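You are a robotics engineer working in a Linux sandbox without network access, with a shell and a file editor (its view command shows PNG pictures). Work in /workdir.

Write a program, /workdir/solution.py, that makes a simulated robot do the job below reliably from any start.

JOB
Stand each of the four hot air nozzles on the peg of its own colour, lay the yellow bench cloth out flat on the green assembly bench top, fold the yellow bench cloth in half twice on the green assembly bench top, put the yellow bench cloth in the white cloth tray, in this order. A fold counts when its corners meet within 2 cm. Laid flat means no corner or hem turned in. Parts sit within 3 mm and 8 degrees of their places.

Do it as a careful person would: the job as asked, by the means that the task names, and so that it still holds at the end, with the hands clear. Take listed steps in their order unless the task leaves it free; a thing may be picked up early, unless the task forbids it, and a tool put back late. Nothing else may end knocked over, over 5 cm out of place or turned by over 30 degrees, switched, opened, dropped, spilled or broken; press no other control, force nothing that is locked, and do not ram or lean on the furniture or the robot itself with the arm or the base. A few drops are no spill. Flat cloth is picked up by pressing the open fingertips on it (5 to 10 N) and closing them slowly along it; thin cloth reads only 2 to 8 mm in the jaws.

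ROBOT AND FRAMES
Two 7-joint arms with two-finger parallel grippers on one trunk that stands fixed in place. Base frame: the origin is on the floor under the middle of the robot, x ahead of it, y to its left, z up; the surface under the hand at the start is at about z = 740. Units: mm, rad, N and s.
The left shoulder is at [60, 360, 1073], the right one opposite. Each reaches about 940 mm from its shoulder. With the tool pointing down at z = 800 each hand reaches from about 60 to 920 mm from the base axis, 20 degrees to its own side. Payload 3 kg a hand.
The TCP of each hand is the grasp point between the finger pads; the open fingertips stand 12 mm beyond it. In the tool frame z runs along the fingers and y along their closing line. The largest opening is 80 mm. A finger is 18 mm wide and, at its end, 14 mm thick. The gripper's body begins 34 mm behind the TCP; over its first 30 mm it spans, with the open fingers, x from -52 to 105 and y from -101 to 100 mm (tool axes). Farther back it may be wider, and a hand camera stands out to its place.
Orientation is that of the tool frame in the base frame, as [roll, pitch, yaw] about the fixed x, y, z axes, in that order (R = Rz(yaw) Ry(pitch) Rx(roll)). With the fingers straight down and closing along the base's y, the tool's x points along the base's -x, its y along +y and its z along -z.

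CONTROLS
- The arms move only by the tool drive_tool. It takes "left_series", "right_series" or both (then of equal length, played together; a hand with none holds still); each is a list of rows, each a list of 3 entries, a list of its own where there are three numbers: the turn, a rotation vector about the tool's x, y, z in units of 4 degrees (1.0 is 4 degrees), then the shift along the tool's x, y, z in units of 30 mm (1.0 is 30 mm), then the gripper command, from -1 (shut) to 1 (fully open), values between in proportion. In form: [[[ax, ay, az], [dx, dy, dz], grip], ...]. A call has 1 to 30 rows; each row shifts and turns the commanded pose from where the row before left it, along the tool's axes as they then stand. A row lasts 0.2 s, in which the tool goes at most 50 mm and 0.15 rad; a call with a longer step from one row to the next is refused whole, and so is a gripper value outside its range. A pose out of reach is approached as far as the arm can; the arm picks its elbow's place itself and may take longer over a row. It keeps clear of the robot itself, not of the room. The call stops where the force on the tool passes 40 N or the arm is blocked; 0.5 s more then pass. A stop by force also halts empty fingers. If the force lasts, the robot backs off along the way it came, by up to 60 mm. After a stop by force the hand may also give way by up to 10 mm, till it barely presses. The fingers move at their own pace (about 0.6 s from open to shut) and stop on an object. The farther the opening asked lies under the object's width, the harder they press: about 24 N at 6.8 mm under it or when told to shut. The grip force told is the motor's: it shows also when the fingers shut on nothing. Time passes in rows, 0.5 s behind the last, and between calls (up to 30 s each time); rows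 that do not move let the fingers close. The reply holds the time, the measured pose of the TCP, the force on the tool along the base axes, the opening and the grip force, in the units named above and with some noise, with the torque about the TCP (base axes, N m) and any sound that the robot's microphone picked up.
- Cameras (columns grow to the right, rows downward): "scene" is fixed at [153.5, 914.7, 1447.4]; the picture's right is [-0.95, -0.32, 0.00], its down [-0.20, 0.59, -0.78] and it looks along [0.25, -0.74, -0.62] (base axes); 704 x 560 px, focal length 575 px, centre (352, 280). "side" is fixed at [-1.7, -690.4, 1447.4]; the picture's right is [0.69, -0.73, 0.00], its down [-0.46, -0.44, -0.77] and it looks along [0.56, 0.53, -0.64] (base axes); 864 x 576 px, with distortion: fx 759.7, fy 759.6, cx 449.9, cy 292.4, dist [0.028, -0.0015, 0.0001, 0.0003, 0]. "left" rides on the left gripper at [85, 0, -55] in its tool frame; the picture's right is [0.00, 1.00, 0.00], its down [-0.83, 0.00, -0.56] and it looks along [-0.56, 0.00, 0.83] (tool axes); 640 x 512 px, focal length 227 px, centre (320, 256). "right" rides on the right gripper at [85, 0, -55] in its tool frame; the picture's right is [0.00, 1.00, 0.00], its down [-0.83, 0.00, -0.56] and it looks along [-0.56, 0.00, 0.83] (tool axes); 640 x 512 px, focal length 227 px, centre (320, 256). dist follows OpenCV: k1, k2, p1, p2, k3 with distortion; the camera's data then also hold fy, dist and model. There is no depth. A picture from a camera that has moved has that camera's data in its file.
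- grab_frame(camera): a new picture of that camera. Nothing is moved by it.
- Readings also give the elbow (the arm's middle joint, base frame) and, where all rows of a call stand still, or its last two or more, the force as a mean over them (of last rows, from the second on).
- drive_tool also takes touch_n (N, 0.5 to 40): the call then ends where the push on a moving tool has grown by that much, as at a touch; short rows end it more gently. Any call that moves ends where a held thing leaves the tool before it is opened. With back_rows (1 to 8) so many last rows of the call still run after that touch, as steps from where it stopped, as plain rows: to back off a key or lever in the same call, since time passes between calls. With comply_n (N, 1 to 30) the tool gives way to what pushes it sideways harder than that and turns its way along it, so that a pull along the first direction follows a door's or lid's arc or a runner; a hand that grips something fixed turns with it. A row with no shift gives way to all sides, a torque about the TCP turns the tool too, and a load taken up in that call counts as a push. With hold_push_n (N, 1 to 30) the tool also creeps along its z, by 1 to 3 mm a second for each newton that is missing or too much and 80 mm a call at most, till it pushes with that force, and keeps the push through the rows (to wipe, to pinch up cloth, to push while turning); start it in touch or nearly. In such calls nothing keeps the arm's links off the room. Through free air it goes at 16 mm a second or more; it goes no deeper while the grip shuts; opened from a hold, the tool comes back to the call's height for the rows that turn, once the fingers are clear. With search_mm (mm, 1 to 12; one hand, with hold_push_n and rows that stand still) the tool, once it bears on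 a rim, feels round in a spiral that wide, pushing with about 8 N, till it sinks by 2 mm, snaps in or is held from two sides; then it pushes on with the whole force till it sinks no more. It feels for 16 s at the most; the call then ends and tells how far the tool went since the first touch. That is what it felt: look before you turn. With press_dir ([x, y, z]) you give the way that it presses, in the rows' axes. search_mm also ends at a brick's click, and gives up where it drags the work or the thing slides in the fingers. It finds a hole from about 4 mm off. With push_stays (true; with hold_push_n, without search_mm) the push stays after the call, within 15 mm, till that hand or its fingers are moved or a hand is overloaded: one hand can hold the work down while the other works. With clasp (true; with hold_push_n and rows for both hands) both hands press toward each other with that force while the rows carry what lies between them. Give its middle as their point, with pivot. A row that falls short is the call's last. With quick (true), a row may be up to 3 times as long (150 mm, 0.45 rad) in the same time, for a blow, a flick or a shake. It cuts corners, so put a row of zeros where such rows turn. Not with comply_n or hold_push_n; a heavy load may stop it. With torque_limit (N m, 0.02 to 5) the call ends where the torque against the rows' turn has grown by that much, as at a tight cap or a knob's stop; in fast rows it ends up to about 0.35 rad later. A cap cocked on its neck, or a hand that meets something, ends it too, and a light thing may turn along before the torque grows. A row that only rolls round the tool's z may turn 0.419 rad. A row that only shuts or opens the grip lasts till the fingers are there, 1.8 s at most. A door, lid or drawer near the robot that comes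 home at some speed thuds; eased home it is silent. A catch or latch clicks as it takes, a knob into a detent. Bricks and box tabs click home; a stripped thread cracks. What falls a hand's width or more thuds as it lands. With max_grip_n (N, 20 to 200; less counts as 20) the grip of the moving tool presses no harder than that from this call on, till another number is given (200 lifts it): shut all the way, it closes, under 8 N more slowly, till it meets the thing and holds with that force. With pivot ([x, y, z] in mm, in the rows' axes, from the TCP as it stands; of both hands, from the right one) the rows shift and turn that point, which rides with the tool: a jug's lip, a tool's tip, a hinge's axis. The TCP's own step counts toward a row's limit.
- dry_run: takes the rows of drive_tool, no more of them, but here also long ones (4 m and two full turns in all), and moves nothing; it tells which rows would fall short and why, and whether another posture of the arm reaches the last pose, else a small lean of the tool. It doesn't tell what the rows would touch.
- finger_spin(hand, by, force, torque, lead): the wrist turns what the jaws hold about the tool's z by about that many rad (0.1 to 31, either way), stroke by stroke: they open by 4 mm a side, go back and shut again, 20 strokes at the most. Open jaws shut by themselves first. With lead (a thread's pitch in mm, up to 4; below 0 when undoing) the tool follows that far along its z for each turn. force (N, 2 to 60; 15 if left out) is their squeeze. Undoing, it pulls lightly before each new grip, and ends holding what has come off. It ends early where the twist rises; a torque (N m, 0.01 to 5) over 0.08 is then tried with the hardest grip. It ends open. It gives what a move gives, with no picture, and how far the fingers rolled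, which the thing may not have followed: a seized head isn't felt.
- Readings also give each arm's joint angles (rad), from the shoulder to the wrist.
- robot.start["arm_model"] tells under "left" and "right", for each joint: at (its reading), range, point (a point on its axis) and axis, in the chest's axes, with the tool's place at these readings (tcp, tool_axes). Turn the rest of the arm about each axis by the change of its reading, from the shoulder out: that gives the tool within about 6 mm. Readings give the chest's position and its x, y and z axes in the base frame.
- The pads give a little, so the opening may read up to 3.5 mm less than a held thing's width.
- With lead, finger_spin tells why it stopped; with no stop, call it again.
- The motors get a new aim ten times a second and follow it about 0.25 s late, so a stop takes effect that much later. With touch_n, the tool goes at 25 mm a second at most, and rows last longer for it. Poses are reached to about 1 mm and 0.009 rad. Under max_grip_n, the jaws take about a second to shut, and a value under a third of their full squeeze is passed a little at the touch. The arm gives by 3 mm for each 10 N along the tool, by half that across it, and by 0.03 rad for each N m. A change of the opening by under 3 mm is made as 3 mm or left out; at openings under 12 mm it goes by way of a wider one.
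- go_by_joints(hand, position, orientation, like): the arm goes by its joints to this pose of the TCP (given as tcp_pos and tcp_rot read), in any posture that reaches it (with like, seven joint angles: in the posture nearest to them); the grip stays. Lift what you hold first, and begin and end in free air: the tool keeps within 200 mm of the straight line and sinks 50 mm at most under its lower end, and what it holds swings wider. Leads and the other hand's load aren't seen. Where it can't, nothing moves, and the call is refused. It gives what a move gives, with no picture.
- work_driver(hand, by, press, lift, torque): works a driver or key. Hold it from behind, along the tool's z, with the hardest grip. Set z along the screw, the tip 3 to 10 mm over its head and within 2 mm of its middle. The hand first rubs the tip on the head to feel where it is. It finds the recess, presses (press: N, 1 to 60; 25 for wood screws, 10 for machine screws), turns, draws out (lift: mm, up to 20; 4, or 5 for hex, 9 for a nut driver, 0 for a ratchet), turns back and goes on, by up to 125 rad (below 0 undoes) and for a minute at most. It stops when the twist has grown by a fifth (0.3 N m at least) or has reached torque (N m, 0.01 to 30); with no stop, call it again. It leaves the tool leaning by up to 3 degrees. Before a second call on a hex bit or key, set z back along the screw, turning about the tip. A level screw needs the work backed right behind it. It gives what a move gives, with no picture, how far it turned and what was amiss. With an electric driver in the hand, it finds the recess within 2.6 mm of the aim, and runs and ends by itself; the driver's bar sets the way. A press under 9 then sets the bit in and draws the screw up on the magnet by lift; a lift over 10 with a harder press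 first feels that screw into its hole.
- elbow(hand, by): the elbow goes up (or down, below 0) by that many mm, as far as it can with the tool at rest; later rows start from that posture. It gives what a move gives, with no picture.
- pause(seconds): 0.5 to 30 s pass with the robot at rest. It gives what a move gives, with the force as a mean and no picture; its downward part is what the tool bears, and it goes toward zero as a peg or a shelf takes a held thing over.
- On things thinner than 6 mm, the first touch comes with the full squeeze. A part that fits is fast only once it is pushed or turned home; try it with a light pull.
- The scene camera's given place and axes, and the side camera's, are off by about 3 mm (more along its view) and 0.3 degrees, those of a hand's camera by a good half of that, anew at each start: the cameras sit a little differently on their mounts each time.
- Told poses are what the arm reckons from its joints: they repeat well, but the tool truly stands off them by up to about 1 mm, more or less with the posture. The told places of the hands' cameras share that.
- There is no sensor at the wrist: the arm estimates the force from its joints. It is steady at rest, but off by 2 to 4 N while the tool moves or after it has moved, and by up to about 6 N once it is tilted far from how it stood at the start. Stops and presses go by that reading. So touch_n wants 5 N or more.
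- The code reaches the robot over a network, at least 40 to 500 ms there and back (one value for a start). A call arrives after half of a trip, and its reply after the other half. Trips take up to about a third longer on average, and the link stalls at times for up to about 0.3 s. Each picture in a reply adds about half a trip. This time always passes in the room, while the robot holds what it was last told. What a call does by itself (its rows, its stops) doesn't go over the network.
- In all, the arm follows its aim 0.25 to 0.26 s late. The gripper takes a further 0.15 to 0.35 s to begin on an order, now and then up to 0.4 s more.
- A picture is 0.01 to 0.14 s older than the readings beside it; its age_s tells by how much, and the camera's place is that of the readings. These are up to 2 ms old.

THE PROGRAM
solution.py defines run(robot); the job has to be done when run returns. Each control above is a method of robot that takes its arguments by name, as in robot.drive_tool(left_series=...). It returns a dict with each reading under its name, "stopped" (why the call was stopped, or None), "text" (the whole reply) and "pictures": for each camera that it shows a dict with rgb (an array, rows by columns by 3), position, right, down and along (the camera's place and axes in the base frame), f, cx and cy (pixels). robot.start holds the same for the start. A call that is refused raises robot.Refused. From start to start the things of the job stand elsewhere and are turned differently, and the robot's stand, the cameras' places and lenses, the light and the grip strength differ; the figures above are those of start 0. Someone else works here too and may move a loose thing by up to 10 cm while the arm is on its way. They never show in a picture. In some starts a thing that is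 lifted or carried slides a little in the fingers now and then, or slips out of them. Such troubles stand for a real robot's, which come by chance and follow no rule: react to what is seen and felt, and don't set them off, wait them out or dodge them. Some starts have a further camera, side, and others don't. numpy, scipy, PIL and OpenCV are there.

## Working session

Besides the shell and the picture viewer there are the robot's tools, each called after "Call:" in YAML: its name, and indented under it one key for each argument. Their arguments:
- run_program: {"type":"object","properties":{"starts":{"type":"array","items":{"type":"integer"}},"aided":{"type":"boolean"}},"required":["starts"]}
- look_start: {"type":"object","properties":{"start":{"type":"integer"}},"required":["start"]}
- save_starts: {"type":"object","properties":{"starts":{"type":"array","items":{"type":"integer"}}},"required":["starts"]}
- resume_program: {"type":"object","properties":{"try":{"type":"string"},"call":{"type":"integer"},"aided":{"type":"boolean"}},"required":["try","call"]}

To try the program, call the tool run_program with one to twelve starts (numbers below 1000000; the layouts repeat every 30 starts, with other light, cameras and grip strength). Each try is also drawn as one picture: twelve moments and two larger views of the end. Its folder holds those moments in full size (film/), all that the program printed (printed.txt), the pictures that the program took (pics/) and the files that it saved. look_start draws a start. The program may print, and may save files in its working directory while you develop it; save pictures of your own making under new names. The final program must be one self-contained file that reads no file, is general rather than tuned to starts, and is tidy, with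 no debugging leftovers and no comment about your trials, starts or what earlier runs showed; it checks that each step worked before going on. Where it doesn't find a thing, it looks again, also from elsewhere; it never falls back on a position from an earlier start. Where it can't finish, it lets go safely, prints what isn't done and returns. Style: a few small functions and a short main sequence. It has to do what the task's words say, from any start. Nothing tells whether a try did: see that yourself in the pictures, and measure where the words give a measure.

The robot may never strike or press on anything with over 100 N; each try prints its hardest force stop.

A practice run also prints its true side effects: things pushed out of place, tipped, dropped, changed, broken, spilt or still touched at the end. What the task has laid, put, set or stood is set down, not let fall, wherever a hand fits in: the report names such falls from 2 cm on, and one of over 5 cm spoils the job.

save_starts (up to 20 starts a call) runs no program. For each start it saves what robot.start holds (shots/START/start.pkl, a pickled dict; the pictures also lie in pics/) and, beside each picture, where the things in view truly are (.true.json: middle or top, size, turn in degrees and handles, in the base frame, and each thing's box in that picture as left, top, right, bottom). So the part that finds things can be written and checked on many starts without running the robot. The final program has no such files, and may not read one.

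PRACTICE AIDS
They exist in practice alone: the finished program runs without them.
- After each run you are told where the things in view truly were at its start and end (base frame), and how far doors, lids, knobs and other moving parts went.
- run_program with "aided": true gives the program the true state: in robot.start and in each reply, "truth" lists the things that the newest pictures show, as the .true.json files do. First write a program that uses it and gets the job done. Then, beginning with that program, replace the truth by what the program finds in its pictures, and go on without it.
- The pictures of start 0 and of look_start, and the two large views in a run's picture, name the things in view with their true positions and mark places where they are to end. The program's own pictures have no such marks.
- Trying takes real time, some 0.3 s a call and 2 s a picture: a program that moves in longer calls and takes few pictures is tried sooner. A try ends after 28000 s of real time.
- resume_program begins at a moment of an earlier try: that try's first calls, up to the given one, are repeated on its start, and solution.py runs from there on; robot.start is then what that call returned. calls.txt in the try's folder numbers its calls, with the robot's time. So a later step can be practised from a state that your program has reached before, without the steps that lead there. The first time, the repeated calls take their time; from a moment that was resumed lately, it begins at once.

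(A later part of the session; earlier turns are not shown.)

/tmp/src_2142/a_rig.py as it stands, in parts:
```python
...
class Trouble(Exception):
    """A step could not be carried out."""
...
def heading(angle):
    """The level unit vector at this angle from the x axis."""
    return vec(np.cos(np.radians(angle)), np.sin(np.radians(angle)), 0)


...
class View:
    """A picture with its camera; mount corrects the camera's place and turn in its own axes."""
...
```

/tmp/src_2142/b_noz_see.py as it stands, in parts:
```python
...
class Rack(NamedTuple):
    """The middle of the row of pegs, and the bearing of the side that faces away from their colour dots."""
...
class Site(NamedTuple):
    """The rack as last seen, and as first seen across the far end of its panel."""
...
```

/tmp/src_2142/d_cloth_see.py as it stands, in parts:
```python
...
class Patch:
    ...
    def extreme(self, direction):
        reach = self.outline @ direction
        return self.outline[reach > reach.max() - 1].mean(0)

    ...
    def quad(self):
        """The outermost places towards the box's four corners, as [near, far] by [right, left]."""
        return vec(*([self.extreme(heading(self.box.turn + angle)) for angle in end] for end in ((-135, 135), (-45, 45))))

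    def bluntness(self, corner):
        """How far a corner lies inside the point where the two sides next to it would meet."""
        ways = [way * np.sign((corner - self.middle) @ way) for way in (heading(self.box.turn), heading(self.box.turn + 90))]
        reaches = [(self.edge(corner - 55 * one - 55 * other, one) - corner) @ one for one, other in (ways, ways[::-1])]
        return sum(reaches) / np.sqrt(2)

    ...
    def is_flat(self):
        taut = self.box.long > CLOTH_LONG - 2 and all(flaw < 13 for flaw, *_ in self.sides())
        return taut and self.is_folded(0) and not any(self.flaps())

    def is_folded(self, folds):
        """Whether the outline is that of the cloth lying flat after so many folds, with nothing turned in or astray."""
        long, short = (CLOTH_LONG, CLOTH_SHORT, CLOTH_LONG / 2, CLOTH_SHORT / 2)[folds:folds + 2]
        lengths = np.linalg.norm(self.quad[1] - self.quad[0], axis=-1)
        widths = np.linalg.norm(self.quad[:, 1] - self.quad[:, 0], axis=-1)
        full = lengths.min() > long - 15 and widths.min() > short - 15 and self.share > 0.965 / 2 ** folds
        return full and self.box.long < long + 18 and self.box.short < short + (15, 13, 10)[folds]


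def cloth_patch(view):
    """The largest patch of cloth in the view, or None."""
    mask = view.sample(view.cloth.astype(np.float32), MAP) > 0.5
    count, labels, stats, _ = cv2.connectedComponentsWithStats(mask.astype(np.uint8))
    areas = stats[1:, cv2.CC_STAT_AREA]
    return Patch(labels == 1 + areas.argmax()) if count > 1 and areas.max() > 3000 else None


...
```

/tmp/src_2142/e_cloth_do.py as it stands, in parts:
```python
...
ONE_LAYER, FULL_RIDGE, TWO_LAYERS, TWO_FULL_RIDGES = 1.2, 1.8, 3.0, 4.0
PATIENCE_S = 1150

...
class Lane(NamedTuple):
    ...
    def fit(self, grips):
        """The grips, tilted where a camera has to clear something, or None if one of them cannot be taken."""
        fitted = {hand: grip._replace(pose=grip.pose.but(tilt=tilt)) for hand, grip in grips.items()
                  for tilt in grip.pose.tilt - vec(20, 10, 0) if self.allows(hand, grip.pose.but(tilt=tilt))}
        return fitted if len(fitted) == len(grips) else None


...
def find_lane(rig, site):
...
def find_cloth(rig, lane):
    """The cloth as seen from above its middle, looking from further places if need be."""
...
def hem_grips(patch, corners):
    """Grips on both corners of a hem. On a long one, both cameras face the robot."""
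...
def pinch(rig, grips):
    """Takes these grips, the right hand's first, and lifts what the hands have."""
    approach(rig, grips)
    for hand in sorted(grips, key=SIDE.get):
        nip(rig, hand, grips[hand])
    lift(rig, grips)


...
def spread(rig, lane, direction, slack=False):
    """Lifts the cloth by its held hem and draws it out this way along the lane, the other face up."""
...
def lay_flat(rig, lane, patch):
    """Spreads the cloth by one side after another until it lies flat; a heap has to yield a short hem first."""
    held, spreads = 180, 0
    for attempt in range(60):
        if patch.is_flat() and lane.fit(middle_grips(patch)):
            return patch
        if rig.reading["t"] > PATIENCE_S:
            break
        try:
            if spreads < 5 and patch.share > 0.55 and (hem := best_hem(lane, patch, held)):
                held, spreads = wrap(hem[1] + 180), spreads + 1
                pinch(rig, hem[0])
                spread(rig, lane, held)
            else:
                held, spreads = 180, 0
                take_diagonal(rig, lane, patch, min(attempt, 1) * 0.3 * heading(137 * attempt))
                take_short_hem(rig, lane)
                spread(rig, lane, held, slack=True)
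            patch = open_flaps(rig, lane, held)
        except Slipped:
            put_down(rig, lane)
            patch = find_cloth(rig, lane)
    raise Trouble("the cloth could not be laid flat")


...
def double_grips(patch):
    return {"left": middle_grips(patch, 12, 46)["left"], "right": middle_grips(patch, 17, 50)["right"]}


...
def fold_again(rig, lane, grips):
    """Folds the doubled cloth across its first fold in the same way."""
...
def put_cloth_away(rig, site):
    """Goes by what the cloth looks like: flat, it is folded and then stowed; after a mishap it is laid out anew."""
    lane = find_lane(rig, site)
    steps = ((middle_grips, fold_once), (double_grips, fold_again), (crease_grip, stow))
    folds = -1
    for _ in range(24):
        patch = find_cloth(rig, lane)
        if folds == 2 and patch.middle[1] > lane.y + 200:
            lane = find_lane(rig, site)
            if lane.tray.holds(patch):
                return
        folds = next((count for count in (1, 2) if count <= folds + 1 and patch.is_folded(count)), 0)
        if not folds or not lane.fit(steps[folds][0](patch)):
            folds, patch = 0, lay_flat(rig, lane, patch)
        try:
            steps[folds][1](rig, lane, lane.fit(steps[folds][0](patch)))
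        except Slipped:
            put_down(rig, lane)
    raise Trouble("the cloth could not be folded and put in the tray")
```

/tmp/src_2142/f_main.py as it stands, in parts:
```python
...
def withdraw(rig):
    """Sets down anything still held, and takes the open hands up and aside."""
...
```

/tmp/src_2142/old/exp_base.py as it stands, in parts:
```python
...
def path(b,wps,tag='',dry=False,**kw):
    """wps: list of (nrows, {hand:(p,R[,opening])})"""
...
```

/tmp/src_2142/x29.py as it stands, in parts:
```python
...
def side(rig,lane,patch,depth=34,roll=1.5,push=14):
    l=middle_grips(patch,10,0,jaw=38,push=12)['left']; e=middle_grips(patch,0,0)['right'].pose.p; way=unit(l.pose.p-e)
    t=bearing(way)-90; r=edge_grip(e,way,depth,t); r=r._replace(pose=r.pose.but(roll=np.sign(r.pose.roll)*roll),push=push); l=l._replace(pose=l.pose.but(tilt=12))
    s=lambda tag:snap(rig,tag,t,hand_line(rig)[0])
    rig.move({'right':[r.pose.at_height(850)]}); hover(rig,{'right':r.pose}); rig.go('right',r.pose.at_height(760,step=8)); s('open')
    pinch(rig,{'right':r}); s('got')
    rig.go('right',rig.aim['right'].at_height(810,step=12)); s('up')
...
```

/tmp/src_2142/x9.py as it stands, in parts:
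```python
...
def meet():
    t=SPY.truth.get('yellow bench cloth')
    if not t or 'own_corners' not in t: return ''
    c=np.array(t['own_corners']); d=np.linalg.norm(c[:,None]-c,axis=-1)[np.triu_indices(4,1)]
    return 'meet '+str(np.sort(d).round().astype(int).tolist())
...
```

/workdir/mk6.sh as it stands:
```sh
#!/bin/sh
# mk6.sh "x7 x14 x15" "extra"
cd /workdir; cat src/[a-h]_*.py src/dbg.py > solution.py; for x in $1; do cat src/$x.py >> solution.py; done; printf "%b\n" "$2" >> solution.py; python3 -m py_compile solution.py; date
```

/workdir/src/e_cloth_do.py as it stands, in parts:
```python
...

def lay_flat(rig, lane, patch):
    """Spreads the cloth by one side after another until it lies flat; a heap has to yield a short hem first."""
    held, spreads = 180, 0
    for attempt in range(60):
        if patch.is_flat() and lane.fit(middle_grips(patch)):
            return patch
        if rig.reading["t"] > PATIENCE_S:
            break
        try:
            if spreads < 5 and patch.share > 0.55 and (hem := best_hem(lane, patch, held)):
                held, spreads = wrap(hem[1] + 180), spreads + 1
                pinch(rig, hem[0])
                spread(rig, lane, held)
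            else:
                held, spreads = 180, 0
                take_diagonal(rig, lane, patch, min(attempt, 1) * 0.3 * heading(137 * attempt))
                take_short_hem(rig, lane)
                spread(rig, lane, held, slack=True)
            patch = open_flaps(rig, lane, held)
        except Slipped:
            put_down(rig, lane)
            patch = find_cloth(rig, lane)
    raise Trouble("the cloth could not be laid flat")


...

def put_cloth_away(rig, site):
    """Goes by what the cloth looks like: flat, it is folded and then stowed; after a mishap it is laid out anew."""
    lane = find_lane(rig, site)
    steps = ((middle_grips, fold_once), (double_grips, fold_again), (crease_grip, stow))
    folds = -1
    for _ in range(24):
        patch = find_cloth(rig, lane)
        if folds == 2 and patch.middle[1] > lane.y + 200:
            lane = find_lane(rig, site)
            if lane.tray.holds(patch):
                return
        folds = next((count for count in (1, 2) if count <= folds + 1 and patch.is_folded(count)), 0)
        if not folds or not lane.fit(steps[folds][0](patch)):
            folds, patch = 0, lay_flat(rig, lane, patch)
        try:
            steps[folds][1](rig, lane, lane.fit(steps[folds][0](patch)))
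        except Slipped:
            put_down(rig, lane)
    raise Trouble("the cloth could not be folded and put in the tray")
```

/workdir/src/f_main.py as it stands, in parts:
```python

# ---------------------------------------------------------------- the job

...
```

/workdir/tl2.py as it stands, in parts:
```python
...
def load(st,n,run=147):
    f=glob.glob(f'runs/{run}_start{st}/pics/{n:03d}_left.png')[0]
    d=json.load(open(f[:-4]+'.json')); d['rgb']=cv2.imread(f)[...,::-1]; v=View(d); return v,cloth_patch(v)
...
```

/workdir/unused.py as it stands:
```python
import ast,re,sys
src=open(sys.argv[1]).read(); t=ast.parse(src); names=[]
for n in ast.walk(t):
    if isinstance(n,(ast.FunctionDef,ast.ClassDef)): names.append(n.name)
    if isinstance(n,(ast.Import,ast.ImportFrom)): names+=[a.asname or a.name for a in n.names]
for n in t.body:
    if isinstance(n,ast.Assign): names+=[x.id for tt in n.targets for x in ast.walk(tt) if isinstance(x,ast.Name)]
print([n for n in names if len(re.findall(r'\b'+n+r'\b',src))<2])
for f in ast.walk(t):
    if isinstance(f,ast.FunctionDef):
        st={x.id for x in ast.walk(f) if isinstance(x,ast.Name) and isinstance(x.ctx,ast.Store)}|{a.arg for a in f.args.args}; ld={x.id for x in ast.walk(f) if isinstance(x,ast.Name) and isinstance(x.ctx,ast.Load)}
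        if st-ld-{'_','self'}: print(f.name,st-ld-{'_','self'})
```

```bash
cd /workdir && cp -r src /tmp/src_2304 && python3 - <<'E'
p='src/d_cloth_see.py'; s=open(p).read()
s=s.replace('''    def bluntness(self, corner):
        """How far a corner lies inside the point where the two sides next to it would meet."""''','''    def bluntness(self, corner, back=55):
        """How far a corner lies inside the point where its two sides, taken so far back from it, would meet."""''')
s=s.replace("corner - 55 * one - 55 * other, one)","corner - back * (one + other), one)")
s=s.replace('''    def is_folded(self, folds):''','''    def is_curled(self):
        """Whether a corner of the loose hems, which both folds leave on the right, is turned in a little."""
        return any(self.bluntness(self.extreme(heading(angle)), 35) > 5 for angle in (-105, -15))

    def is_folded(self, folds):''')
open(p,'w').write(s)
p='src/e_cloth_do.py'; s=open(p).read()
s=s.replace("PATIENCE_S = 1150","PATIENCE_S = 5000")
s=s.replace('''    """Goes by what the cloth looks like: flat, it is folded and then stowed; after a mishap it is laid out anew."""''',
'''    """Goes by what the cloth looks like: flat, it is folded and then stowed; after a mishap it is laid out anew.

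    While there is time to spare, a curled corner counts as a mishap too."""''')
s=s.replace('''        if not folds or not lane.fit(steps[folds][0](patch)):
''','''        if not folds or not lane.fit(steps[folds][0](patch)) or (rig.reading["t"] < PATIENCE_S / 2 and patch.is_curled()):
''')
open(p,'w').write(s)
E
diff -r /tmp/src_2304 src; cat src/[a-h]_*.py > /tmp/sol_new.py; cat > tl4.py <<'E'
import sys,glob,json,cv2,numpy as np
sys.path.insert(0,'/tmp')
import sol_new as N, solution_147 as O
for run,ns in (('143_start11',[313]),('143_start14',[301]),('143_start5',[433,449]),('146_start38',[273,288]),('146_start47',[271,288]),('146_start62',[329]),('147_start39',[287,493,504,519]),('147_start45',[229,501]),('147_start53',[231,243,258]),('147_start56',[289,306]),('144_start3',[143]),('145_start3',[141]),('132_start3',[153])):
    o=[]
    for n in ns:
        f=f'runs/{run}/pics/{n:03d}_left.png'; d=json.load(open(f[:-4]+'.json')); d['rgb']=cv2.imread(f)[...,::-1]
        p=N.cloth_patch(N.View(d)); q=O.cloth_patch(O.View(d))
        assert p.is_flat()==q.is_flat() and all(abs(p.bluntness(c)-q.bluntness(c))<1e-6 for c in p.quad.reshape(4,3))
        o.append((n,[i for i in range(3) if p.is_folded(i)],[round(float(p.bluntness(p.extreme(N.heading(a)),35)),1) for a in (-105,-15)],p.is_curled()))
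    print(run,o)
E
python3 tl4.py
```

```text
diff -r /tmp/src_2304/d_cloth_see.py src/d_cloth_see.py
44,45c44,45
<     def bluntness(self, corner):
<         """How far a corner lies inside the point where the two sides next to it would meet."""
---
>     def bluntness(self, corner, back=55):
>         """How far a corner lies inside the point where its two sides, taken so far back from it, would meet."""
47c47
<         reaches = [(self.edge(corner - 55 * one - 55 * other, one) - corner) @ one for one, other in (ways, ways[::-1])]
---
>         reaches = [(self.edge(corner - back * (one + other), one) - corner) @ one for one, other in (ways, ways[::-1])]
94a95,98
> 
>     def is_curled(self):
>         """Whether a corner of the loose hems, which both folds leave on the right, is turned in a little."""
>         return any(self.bluntness(self.extreme(heading(angle)), 35) > 5 for angle in (-105, -15))
diff -r /tmp/src_2304/e_cloth_do.py src/e_cloth_do.py
10c10
< PATIENCE_S = 1150
---
> PATIENCE_S = 5000
452c452,454
<     """Goes by what the cloth looks like: flat, it is folded and then stowed; after a mishap it is laid out anew."""
---
>     """Goes by what the cloth looks like: flat, it is folded and then stowed; after a mishap it is laid out anew.
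> 
>     While there is time to spare, a curled corner counts as a mishap too."""
463c465
<         if not folds or not lane.fit(steps[folds][0](patch)):
---
>         if not folds or not lane.fit(steps[folds][0](patch)) or (rig.reading["t"] < PATIENCE_S / 2 and patch.is_curled()):
143_start11 [(313, [1], [0.4, 4.8], False)]
143_start14 [(301, [1], [0.6, 3.6], False)]
143_start5 [(433, [1], [2.4, 5.2], True), (449, [2], [3.7, 1.1], False)]
146_start38 [(273, [1], [2.4, 1.9], False), (288, [2], [2.7, 1.6], False)]
146_start47 [(271, [1], [4.2, 3.3], False), (288, [2], [4.3, 3.6], False)]
146_start62 [(329, [1], [2.9, 4.0], False)]
147_start39 [(287, [1], [2.7, 3.7], False), (493, [0], [4.5, 6.8], True), (504, [1], [5.2, 1.9], True), (519, [2], [5.6, -0.2], True)]
147_start45 [(229, [1], [4.1, 4.2], False), (501, [1], [11.5, 5.9], True)]
147_start53 [(231, [0], [3.8, 3.5], False), (243, [1], [1.4, 2.1], False), (258, [2], [3.7, 0.9], False)]
147_start56 [(289, [1], [6.0, 6.8], True), (306, [2], [6.3, 1.1], True)]
144_start3 [(143, [2], [3.5, 0.2], False)]
145_start3 [(141, [2], [3.5, 0.1], False)]
132_start3 [(153, [2], [9.0, 1.4], True)]
```

```bash
cd /workdir && cat > tl5.py <<'E'
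import sys,glob,json,cv2,numpy as np,re
sys.path.insert(0,'/tmp')
import sol_new as N
from multiprocessing import Pool
def one(f):
    d=json.load(open(f[:-4]+'.json'))
    if abs(d['position'][2]-1155)>25: return None
    d['rgb']=cv2.imread(f)[...,::-1]
    p=N.cloth_patch(N.View(d))
    if not p or not p.is_flat(): return None
    return f.split('/')[1]+' '+f.split('/')[3][:3]+str([[round(float(p.bluntness(c,b)),1) for c in p.quad.reshape(4,3)] for b in (35,55)])
if __name__=='__main__':
    fs=[f for r in sorted(glob.glob('runs/14[367]*')) for f in sorted(glob.glob(r+'/pics/*_left.png'))]
    with Pool(6) as P: print('\n'.join(r for r in P.map(one,fs,4) if r))
E
python3 tl5.py
cat > src/x47.py <<'E'
import inspect
def whole(rig,lane,patch):
    r=Rack(590.,-300.,0.); site=Site(r,r)
    src=open('/tmp/sol_new.py').read(); src=src[src.index('def put_cloth_away'):src.index('# ---------------------------------------------------------------- the job')]
    exec(src.replace('folds = -1','folds = 0'),globals())
    def lay_flat(*a): raise Trouble('would lay out anew')
    globals()['lay_flat']=lay_flat
    put_cloth_away(rig,site); print('returned',meet()); withdraw(rig)
E
rm -rf lock/*; ./mk6.sh "x7 x14 x21 x32 x45 x46 x47" "V=[(whole,{})]"; grep -o '"name": "nozzle rack"[^}]*' shots/3/pics/*scene*.true.json | head -2 | cut -c1-200
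```

```text
143_start11 301[[4.3, 2.9, -0.0, 4.1], [4.3, 2.1, -1.0, 4.5]]
143_start14 287[[4.7, 2.4, 2.8, 6.4], [5.4, 2.5, 2.5, 6.5]]
143_start5 421[[3.0, 1.4, 1.8, 3.4], [2.7, 1.3, 1.6, 4.0]]
146_start38 260[[4.9, 2.4, 2.9, 1.2], [3.5, 3.1, 2.1, 2.0]]
146_start47 257[[3.9, 2.0, 4.1, 1.0], [3.6, 2.0, 4.1, -1.4]]
146_start62 316[[6.1, 2.1, -0.3, 3.9], [5.3, 2.2, -1.7, 4.2]]
147_start39 273[[1.4, 0.3, 3.1, 3.7], [0.9, -0.9, 3.3, 3.6]]
147_start39 493[[3.2, 2.9, 5.0, 1.6], [3.1, 3.6, 4.9, 2.1]]
147_start45 214[[4.3, 2.2, 2.5, 4.3], [3.2, 2.0, 2.2, 5.7]]
147_start45 488[[0.7, 3.2, 1.8, 2.0], [0.5, 3.7, 0.3, 2.5]]
147_start53 231[[3.1, 3.2, 2.5, 1.7], [2.9, 2.3, 2.1, 1.7]]
147_start56 275[[2.1, -0.1, 3.1, 4.0], [0.1, 1.4, 2.1, 3.5]]
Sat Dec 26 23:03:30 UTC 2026
"name": "nozzle rack", "centre": [585.0, -300.0, 760.0], "size": [176.0, 52.0, 24.0], "yaw": -90.0, "tilt": 0, "foot_top_z": [748.0, 772.0], "box": [313, 331, 388, 411]
```

Call:
resume_program:
  try: "088_start3"
  call: 94
  aided: true

```text
start 3: the program ran to its end; ended at 303 s after 36 calls; force stops 0; side effects: none; picture: runs/148_start3/film.png
truly, at the start (base frame, mm): fine nozzle middle [532.0, -395.0, 769.0], turned 90.0 degrees; small nozzle middle [430.0, -433.0, 751.0], turned 159.0 degrees; medium nozzle middle [526.0, -256.0, 769.0], turned -178.0 degrees; wide nozzle middle [398.0, -306.0, 752.0], turned 128.0 degrees; yellow bench cloth middle [518.0, 77.0, 763.0], its own corners [[576.0, 89.0, 741.0], [587.0, 11.0, 757.0], [440.0, 18.0, 742.0], [519.0, 198.0, 741.0]], 16% lying open; green assembly bench top top [700.0, 60.0, 740.0], turned -90.0 degrees; white cloth tray top [596.0, 397.0, 744.0], turned 88.0 degrees; nozzle rack middle [585.0, -300.0, 760.0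], turned -90.0 degrees; nozzle panel middle [535.0, -300.0, 744.0], turned -90.0 degrees; cloth tray middle [596.0, 397.0, 755.0], turned -92.0 degrees
truly, at the end (base frame, mm): fine nozzle middle [532.0, -395.0, 769.0], turned 90.0 degrees; small nozzle middle [430.0, -433.0, 751.0], turned 159.0 degrees; medium nozzle middle [526.0, -256.0, 769.0], turned -178.0 degrees; wide nozzle middle [398.0, -306.0, 752.0], turned 128.0 degrees; yellow bench cloth middle [599.0, 397.0, 748.0], its own corners [[696.0, 323.0, 751.0], [695.0, 325.0, 746.0], [699.0, 330.0, 745.0], [696.0, 324.0, 753.0]], 25% lying open; green assembly bench top top [700.0, 60.0, 740.0], turned -90.0 degrees; white cloth tray top [596.0, 397.0, 744.0], turned 88.0 degrees; cloth tray middle [596.0, 397.0, 755.0], turned -92.0 degrees; nozzle panel middle [535.0, -300.0, 744.0], turned -90.0 degrees; nozzle rack middle [585.0, -300.0, 760.0], turned -90.0 degrees
whole {}
returned meet [2, 5, 6, 7, 10, 10]
```

```bash
cd /workdir && cp -r src /tmp/src_2319 && cp /tmp/sol_new.py /tmp/solution_strict.py && python3 - <<'E'
p='src/d_cloth_see.py'; s=open(p).read()
s=s.replace('''    def is_curled(self):
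        """Whether a corner of the loose hems, which both folds leave on the right, is turned in a little."""
        return any(self.bluntness(self.extreme(heading(angle)), 35) > 5 for angle in (-105, -15))
''','''    def loose_corners(self):
        """The ends of the loose hems, which both folds leave on the right, by the hand that is nearer to each."""
        return {"left": self.extreme(heading(-15)), "right": self.extreme(heading(-105))}

    def is_curled(self):
        """Whether a corner of the folded cloth is turned in a little."""
        return any(self.bluntness(corner, 35) > 5 for corner in self.loose_corners().values())
''')
open(p,'w').write(s)
p='src/e_cloth_do.py'; s=open(p).read()
s=s.replace('''            if spreads < 5 and patch.share > 0.55 and (hem''','''            if attempt == 0 and patch.is_folded(1) and (grips := lane.fit(hem_grips(patch, patch.loose_corners()))):
                pinch(rig, grips)
                spread(rig, lane, held)
            elif spreads < 5 and patch.share > 0.55 and (hem''')
open(p,'w').write(s)
E
diff -r /tmp/src_2319 src; cat src/[a-h]_*.py > /tmp/sol_new.py; python3 tl4.py | md5sum; python3 tl4.py | grep -o 'True\|False' | tr '\n' ' '
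cat > src/x47.py <<'E'
def relay(rig,lane,patch):
    global CAP
    r=Rack(590.,-300.,0.); lane=find_lane(rig,Site(r,r)); patch=find_cloth(rig,lane); CAP=rig.reading['t']+95
    print(patch.is_folded(1),lane.fit(hem_grips(patch,patch.loose_corners())) is not None)
    def take_diagonal(*a): raise Trouble('would take the diagonal')
    globals()['take_diagonal']=take_diagonal
    try: patch=lay_flat(rig,lane,patch); print('flat',rig.reading['t'],SPY.truth['yellow bench cloth']['lies_open'])
    except Trouble as t: print(t)
E
rm -rf lock/*; ./mk6.sh "x7 x14 x21 x32 x45 x46 x47" "V=[(relay,{})]"
```

```text
diff -r /tmp/src_2319/d_cloth_see.py src/d_cloth_see.py
95a96,99
>     def loose_corners(self):
>         """The ends of the loose hems, which both folds leave on the right, by the hand that is nearer to each."""
>         return {"left": self.extreme(heading(-15)), "right": self.extreme(heading(-105))}
> 
97,98c101,102
<         """Whether a corner of the loose hems, which both folds leave on the right, is turned in a little."""
<         return any(self.bluntness(self.extreme(heading(angle)), 35) > 5 for angle in (-105, -15))
---
>         """Whether a corner of the folded cloth is turned in a little."""
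>         return any(self.bluntness(corner, 35) > 5 for corner in self.loose_corners().values())
diff -r /tmp/src_2319/e_cloth_do.py src/e_cloth_do.py
353c353,356
<             if spreads < 5 and patch.share > 0.55 and (hem := best_hem(lane, patch, held)):
---
>             if attempt == 0 and patch.is_folded(1) and (grips := lane.fit(hem_grips(patch, patch.loose_corners()))):
>                 pinch(rig, grips)
>                 spread(rig, lane, held)
>             elif spreads < 5 and patch.share > 0.55 and (hem := best_hem(lane, patch, held)):
2b70f8aeb0cd693f17ad9df5c68e742f  -
False False True False False False False False False False True True True False True False False False True True False False True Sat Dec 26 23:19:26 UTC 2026
```

Call:
resume_program:
  try: "088_start3"
  call: 94
  aided: true

```text
start 3: the program ran to its end; ended at 304 s after 25 calls; force stops 0; side effects: none; picture: runs/149_start3/film.png
truly, at the start (base frame, mm): fine nozzle middle [532.0, -395.0, 769.0], turned 90.0 degrees; small nozzle middle [430.0, -433.0, 751.0], turned 159.0 degrees; medium nozzle middle [526.0, -256.0, 769.0], turned -178.0 degrees; wide nozzle middle [398.0, -306.0, 752.0], turned 128.0 degrees; yellow bench cloth middle [518.0, 77.0, 763.0], its own corners [[576.0, 89.0, 741.0], [587.0, 11.0, 757.0], [440.0, 18.0, 742.0], [519.0, 198.0, 741.0]], 16% lying open; green assembly bench top top [700.0, 60.0, 740.0], turned -90.0 degrees; white cloth tray top [596.0, 397.0, 744.0], turned 88.0 degrees; nozzle rack middle [585.0, -300.0, 760.0], turned -90.0 degrees; nozzle panel middle [535.0, -300.0, 744.0], turned -90.0 degrees; cloth tray middle [596.0, 397.0, 755.0], turned -92.0 degrees
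truly, at the end (base frame, mm): fine nozzle middle [532.0, -395.0, 769.0], turned 90.0 degrees; small nozzle middle [430.0, -433.0, 751.0], turned 159.0 degrees; medium nozzle middle [526.0, -256.0, 769.0], turned -178.0 degrees; wide nozzle middle [398.0, -306.0, 752.0], turned 128.0 degrees; yellow bench cloth middle [585.0, 48.0, 741.0], its own corners [[793.0, -102.0, 741.0], [791.0, 195.0, 744.0], [374.0, 194.0, 741.0], [376.0, -96.0, 741.0]], 100% lying open; green assembly bench top top [700.0, 60.0, 740.0], turned -90.0 degrees; white cloth tray top [596.0, 397.0, 744.0], turned 88.0 degrees; nozzle panel middle [535.0, -300.0, 744.0], turned -90.0 degrees; nozzle rack middle [585.0, -300.0, 760.0], turned -90.0 degrees
relay {}
True True
flat 304.0 1.0
```

```bash
cd /workdir && cat src/[a-h]_*.py > solution.py; python3 cs.py '149*' | cut -c1-260; grep -v "^   " runs/149_start3/log.txt | cut -c1-250 | sed -n 6,24p
```

```text
== 149_start3
 lane (371.0,47.6,Tray(595.0,397.0,-1.7))
#4 [305,212,30] mid [548,44] A63431 L [296,301] W [202,207] [1]  meet [5,6,296,296,298,299] 0.51 r2.7 l3.0 spread:180
#16 [390,300,0.1] mid [597,46] A114980 blunt 0/0/4/3 flaw 5/5/32/36 0.94 s:26 s:26
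#25 [420,299,0.0] mid [582,47] A123746 blunt 5/3/4/3 flaw 5/11/5/10 L [410,414] W [286,293] [0] FLAT meet [290,297,417,417,507,513] 1.0
   [ 184] #25 pic left clot
[  20] #6 t=241.9 drive  |l [701.4, 47.4, 760.9] F[-0.3, -1.6, 1.3] o39.7 q[0.3, 0.9, 0.1, 1.4, -0.2, 0.8, -2.1] |r [467.3, -83.1, 760.6] F[0.0, -0.1, 1.0] o40.0 q[0.2, 0.5, 0.3, 2.4, -0.5, 0.3, 0.4] 
[  45] #7 t=249.0 drive  |r [468.8, -82.3, 754.9] F[-2.0, -0.9, 8.0] o2.7 q[0.2, 0.5, 0.3, 2.3, -0.5, 0.3, 0.4] 
[  74] #8 t=256.2 drive  |l [701.6, 46.3, 755.2] F[1.2, 0.3, 7.8] o3.0 q[0.3, 1.0, 0.1, 1.4, -0.2, 0.7, -2.1] 
[  79] #9 t=257.1 drive  |l [699.6, 47.2, 774.1] F[-0.3, -0.6, -0.4] o3.0 q[0.3, 0.9, 0.1, 1.5, -0.2, 0.8, -2.1] |r [469.2, -81.8, 778.1] F[0.5, 0.8, 0.2] o2.7 q[0.2, 0.5, 0.3, 2.4, -0.4, 0.4, 0.4] 
STEP spread t=257.1 #9 180
[  83] #10 t=258.3 drive  |l [701.8, 47.8, 851.3] F[-1.0, -2.0, -0.9] o3.0 q[0.3, 0.8, 0.2, 1.5, -0.2, 0.9, -2.1] |r [467.6, -83.3, 849.8] F[0.0, 1.1, 0.0] o2.7 q[0.1, 0.3, 0.5, 2.4, -0.3, 0.5, 0.3] 
[ 101] #11 t=262.2 drive  |l [824.2, 182.0, 1153.3] F[-0.8, -0.9, -1.4] o3.0 q[0.2, 0.6, 0.0, 1.1, -0.0, 1.2, -1.3] |r [822.8, -86.8, 1153.4] F[0.4, 0.7, -0.2] o2.7 q[0.0, 0.7, 0.5, 1.1, -0.4, 1.1, -1.0] 
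[ 126] #12 t=267.9 drive  |l [427.6, 180.4, 766.5] F[-0.3, -1.2, -0.1] o2.7 q[0.4, 0.3, 0.0, 2.7, -0.0, 0.1, -1.1] |r [427.1, -86.8, 765.4] F[0.2, 0.9, 0.2] o2.7 q[0.1, 0.5, 0.4, 2.5, -0.6, 0.3, -0.5] 
[ 132] #13 t=270.1 drive  |l [413.4, 180.7, 866.2] F[-0.3, -1.2, 0.3] o49.7 q[0.4, -0.0, 0.1, 2.7, 0.0, 0.4, -1.1] |r [412.3, -87.5, 865.5] F[0.7, 1.8, -0.4] o49.7 q[-0.1, 0.1, 0.7, 2.6, -0.2, 0.5, -0.8] 
[ 135] #14 t=273.6 drive  |r [472.1, -521.5, 998.3] F[0.2, 1.3, 1.1] o79.7 q[-0.5, -0.2, 0.2, 2.5, 0.1, 0.8, -2.0] 
[ 137] #15 t=275.9 drive  |l [581.9, 47.9, 1100.7] F[0.2, 0.1, 0.7] o79.7 q[0.4, 0.2, 0.2, 1.7, -0.1, 1.3, -0.9] 
[ 138] #16 pic left cloth [[793, -102, 741], [791, 195, 744], [432, 196, 753], [435, -96, 750]] 0.94
STEP sweep_open t=275.9 #16 26 4
[ 142] #17 t=278.6 drive  |l [469.1, 162.7, 780.1] F[-0.7, -1.1, 1.0] o0.0 q[0.4, 0.4, 0.0, 2.5, 0.0, 0.3, -0.3] 
[ 154] #18 t=283.5 drive  |l [372.6, 162.8, 855.2] F[-0.2, -1.0, -0.5] o0.0 q[0.6, -0.0, -0.0, 2.8, -0.0, 0.4, -0.2] 
STEP sweep_open t=283.5 #18 26 4
[ 158] #19 t=285.9 drive  |l [469.6, 519.6, 1000.1] F[-0.3, -1.9, -0.1] o79.9 q[0.3, -0.3, -0.7, 2.5, -0.2, 0.9, -1.8] 
[ 160] #20 t=287.6 go_by  |l [470.4, 519.1, 1000.6] F[-0.7, 0.2, 1.4] o79.9 q[-0.3, -0.2, -0.1, 2.5, -0.0, 0.8, -1.9] 
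[ 164] #21 t=291.5 drive  |r [468.7, -74.1, 780.2] F[0.8, 1.2, 0.7] o0.0 q[0.1, 0.5, 0.5, 2.3, -0.6, 0.4, 0.2] 
```

```bash
cd /workdir && cp solution.py /tmp/solution_unfold.py && cp -r src /tmp/src_2325 && python3 - <<'E'
p='src/e_cloth_do.py'; s=open(p).read()
s=s.replace('''    """Spreads the cloth by one side after another until it lies flat; a heap has to yield a short hem first."""''',
'''    """Spreads the cloth by one side after another until it lies flat; a heap has to yield a short hem first.

    A cloth that was folded is taken by its loose corners at first; later attempts each start from another side."""''')
s=s.replace('''                take_diagonal(rig, lane, patch, min(attempt, 1) * 0.3 * heading(137 * attempt))
''','''                fresh_heap = attempt == 0 and patch.share < 0.23
                take_diagonal(rig, lane, patch, (0 if fresh_heap else 0.3) * heading(137 * attempt - 105))
''')
open(p,'w').write(s)
E
diff -r /tmp/src_2325 src
cat > src/x47.py <<'E'
def relay(rig,lane,patch):
    global CAP
    r=Rack(590.,-300.,0.); lane=find_lane(rig,Site(r,r))
    fold_again(rig,lane,lane.fit(double_grips(patch))); patch=find_cloth(rig,lane); print(patch.is_folded(2),patch.is_curled(),meet()); CAP=rig.reading['t']+5
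    def trail(*a,_t=globals()['trail']):
        if rig.reading['t']>CAP+85: raise Trouble('long')
        return _t(*a)
    globals()['trail']=trail
    try: patch=lay_flat(rig,lane,patch)
    except Trouble as t: print(t,rig.reading['t'])
E
rm -rf lock/*; ./mk6.sh "x7 x14 x21 x32 x45 x46 x47" "V=[(relay,{})]"
```

```text
diff -r /tmp/src_2325/e_cloth_do.py src/e_cloth_do.py
345c345,347
<     """Spreads the cloth by one side after another until it lies flat; a heap has to yield a short hem first."""
---
>     """Spreads the cloth by one side after another until it lies flat; a heap has to yield a short hem first.
> 
>     A cloth that was folded is taken by its loose corners at first; later attempts each start from another side."""
362c364,365
<                 take_diagonal(rig, lane, patch, min(attempt, 1) * 0.3 * heading(137 * attempt))
---
>                 fresh_heap = attempt == 0 and patch.share < 0.23
>                 take_diagonal(rig, lane, patch, (0 if fresh_heap else 0.3) * heading(137 * attempt - 105))
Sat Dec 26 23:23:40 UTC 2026
```

Call:
resume_program:
  try: "088_start3"
  call: 94
  aided: true

```text
start 3: the program ran to its end; ended at 353 s after 48 calls; force stops 0; side effects: none; picture: runs/150_start3/film.png
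truly, at the start (base frame, mm): fine nozzle middle [532.0, -395.0, 769.0], turned 90.0 degrees; small nozzle middle [430.0, -433.0, 751.0], turned 159.0 degrees; medium nozzle middle [526.0, -256.0, 769.0], turned -178.0 degrees; wide nozzle middle [398.0, -306.0, 752.0], turned 128.0 degrees; yellow bench cloth middle [518.0, 77.0, 763.0], its own corners [[576.0, 89.0, 741.0], [587.0, 11.0, 757.0], [440.0, 18.0, 742.0], [519.0, 198.0, 741.0]], 16% lying open; green assembly bench top top [700.0, 60.0, 740.0], turned -90.0 degrees; white cloth tray top [596.0, 397.0, 744.0], turned 88.0 degrees; nozzle rack middle [585.0, -300.0, 760.0], turned -90.0 degrees; nozzle panel middle [535.0, -300.0, 744.0], turned -90.0 degrees; cloth tray middle [596.0, 397.0, 755.0], turned -92.0 degrees
truly, at the end (base frame, mm): fine nozzle middle [532.0, -395.0, 769.0], turned 90.0 degrees; small nozzle middle [430.0, -433.0, 751.0], turned 159.0 degrees; medium nozzle middle [526.0, -256.0, 769.0], turned -178.0 degrees; wide nozzle middle [398.0, -306.0, 752.0], turned 128.0 degrees; yellow bench cloth middle [588.0, 49.0, 741.0], its own corners [[783.0, -97.0, 750.0], [792.0, 196.0, 741.0], [435.0, 197.0, 754.0], [431.0, -95.0, 748.0]], 92% lying open; green assembly bench top top [700.0, 60.0, 740.0], turned -90.0 degrees; white cloth tray top [596.0, 397.0, 744.0], turned 88.0 degrees; nozzle panel middle [535.0, -300.0, 744.0], turned -90.0 degrees; nozzle rack middle [585.0, -300.0, 760.0], turned -90.0 degrees
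relay {}
True False meet [5, 6, 7, 11, 13, 15]
cap 352.9
```

```bash
cd /workdir && cp /tmp/solution_unfold.py solution.py; python3 cs.py '150*' | cut -c1-300
```

```text
== 150_start3
 lane (371.0,47.4,Tray(595.0,396.5,-1.7)) fold_again l2.7 tow l2.7 r4.3 n8
#16 [216,155,-59] mid [580,30] A32581 L [208,209] W [147,147] [2]  meet [5,6,7,11,13,15] 0.26 diagonal r2.7 r l2.7 l381 short_hem l3.0 spread:180
#48 [391,297,-0.3] mid [598,48] A112654 blunt 0/-1/3/5 flaw 9/9/38/38 0.92
   [ 449] #48 pic left clot
```

```bash
cd /workdir && cat src/[a-h]_*.py > solution.py && python3 -m py_compile solution.py && python3 unused.py solution.py; (timeout 150 python3 mock2.py x7 x14 2>&1 | tail -1); cat src/[a-h]_*.py | cmp - solution.py && echo CLEAN; grep -n -i "open(\|pickle\|json\|truth\|log(\|SPY\|trial\|debug" solution.py; echo ---; diff /tmp/solution_147.py solution.py; wc -l solution.py
```

```text
[]
the cloth could not be laid flat
CLEAN
224:        logs = np.log(cv2.GaussianBlur(self.rgb.astype(np.float32), (0, 0), 0.8) + 6)
1140:def sweep_open(rig, lane, edge, way, depth, gap):
1175:                sweep_open(rig, lane, *flap, gap)
---
722,723c722,723
<     def bluntness(self, corner):
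<         """How far a corner lies inside the point where the two sides next to it would meet."""
---
>     def bluntness(self, corner, back=55):
>         """How far a corner lies inside the point where its two sides, taken so far back from it, would meet."""
725c725
<         reaches = [(self.edge(corner - 55 * one - 55 * other, one) - corner) @ one for one, other in (ways, ways[::-1])]
---
>         reaches = [(self.edge(corner - back * (one + other), one) - corner) @ one for one, other in (ways, ways[::-1])]
773a774,781
>     def loose_corners(self):
>         """The ends of the loose hems, which both folds leave on the right, by the hand that is nearer to each."""
>         return {"left": self.extreme(heading(-15)), "right": self.extreme(heading(-105))}
> 
>     def is_curled(self):
>         """Whether a corner of the folded cloth is turned in a little."""
>         return any(self.bluntness(corner, 35) > 5 for corner in self.loose_corners().values())
> 
841c849
< PATIENCE_S = 1150
---
> PATIENCE_S = 5000
1176c1184,1186
<     """Spreads the cloth by one side after another until it lies flat; a heap has to yield a short hem first."""
---
>     """Spreads the cloth by one side after another until it lies flat; a heap has to yield a short hem first.
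> 
>     A cloth that was folded is taken by its loose corners at first; later attempts each start from another side."""
1184c1194,1197
<             if spreads < 5 and patch.share > 0.55 and (hem := best_hem(lane, patch, held)):
---
>             if attempt == 0 and patch.is_folded(1) and (grips := lane.fit(hem_grips(patch, patch.loose_corners()))):
>                 pinch(rig, grips)
>                 spread(rig, lane, held)
>             elif spreads < 5 and patch.share > 0.55 and (hem := best_hem(lane, patch, held)):
1190c1203,1204
<                 take_diagonal(rig, lane, patch, min(attempt, 1) * 0.3 * heading(137 * attempt))
---
>                 fresh_heap = attempt == 0 and patch.share < 0.23
>                 take_diagonal(rig, lane, patch, (0 if fresh_heap else 0.3) * heading(137 * attempt - 105))
1283c1297,1299
<     """Goes by what the cloth looks like: flat, it is folded and then stowed; after a mishap it is laid out anew."""
---
>     """Goes by what the cloth looks like: flat, it is folded and then stowed; after a mishap it is laid out anew.
> 
>     While there is time to spare, a curled corner counts as a mishap too."""
1294c1310
<         if not folds or not lane.fit(steps[folds][0](patch)):
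---
>         if not folds or not lane.fit(steps[folds][0](patch)) or (rig.reading["t"] < PATIENCE_S / 2 and patch.is_curled()):
1344 solution.py
```

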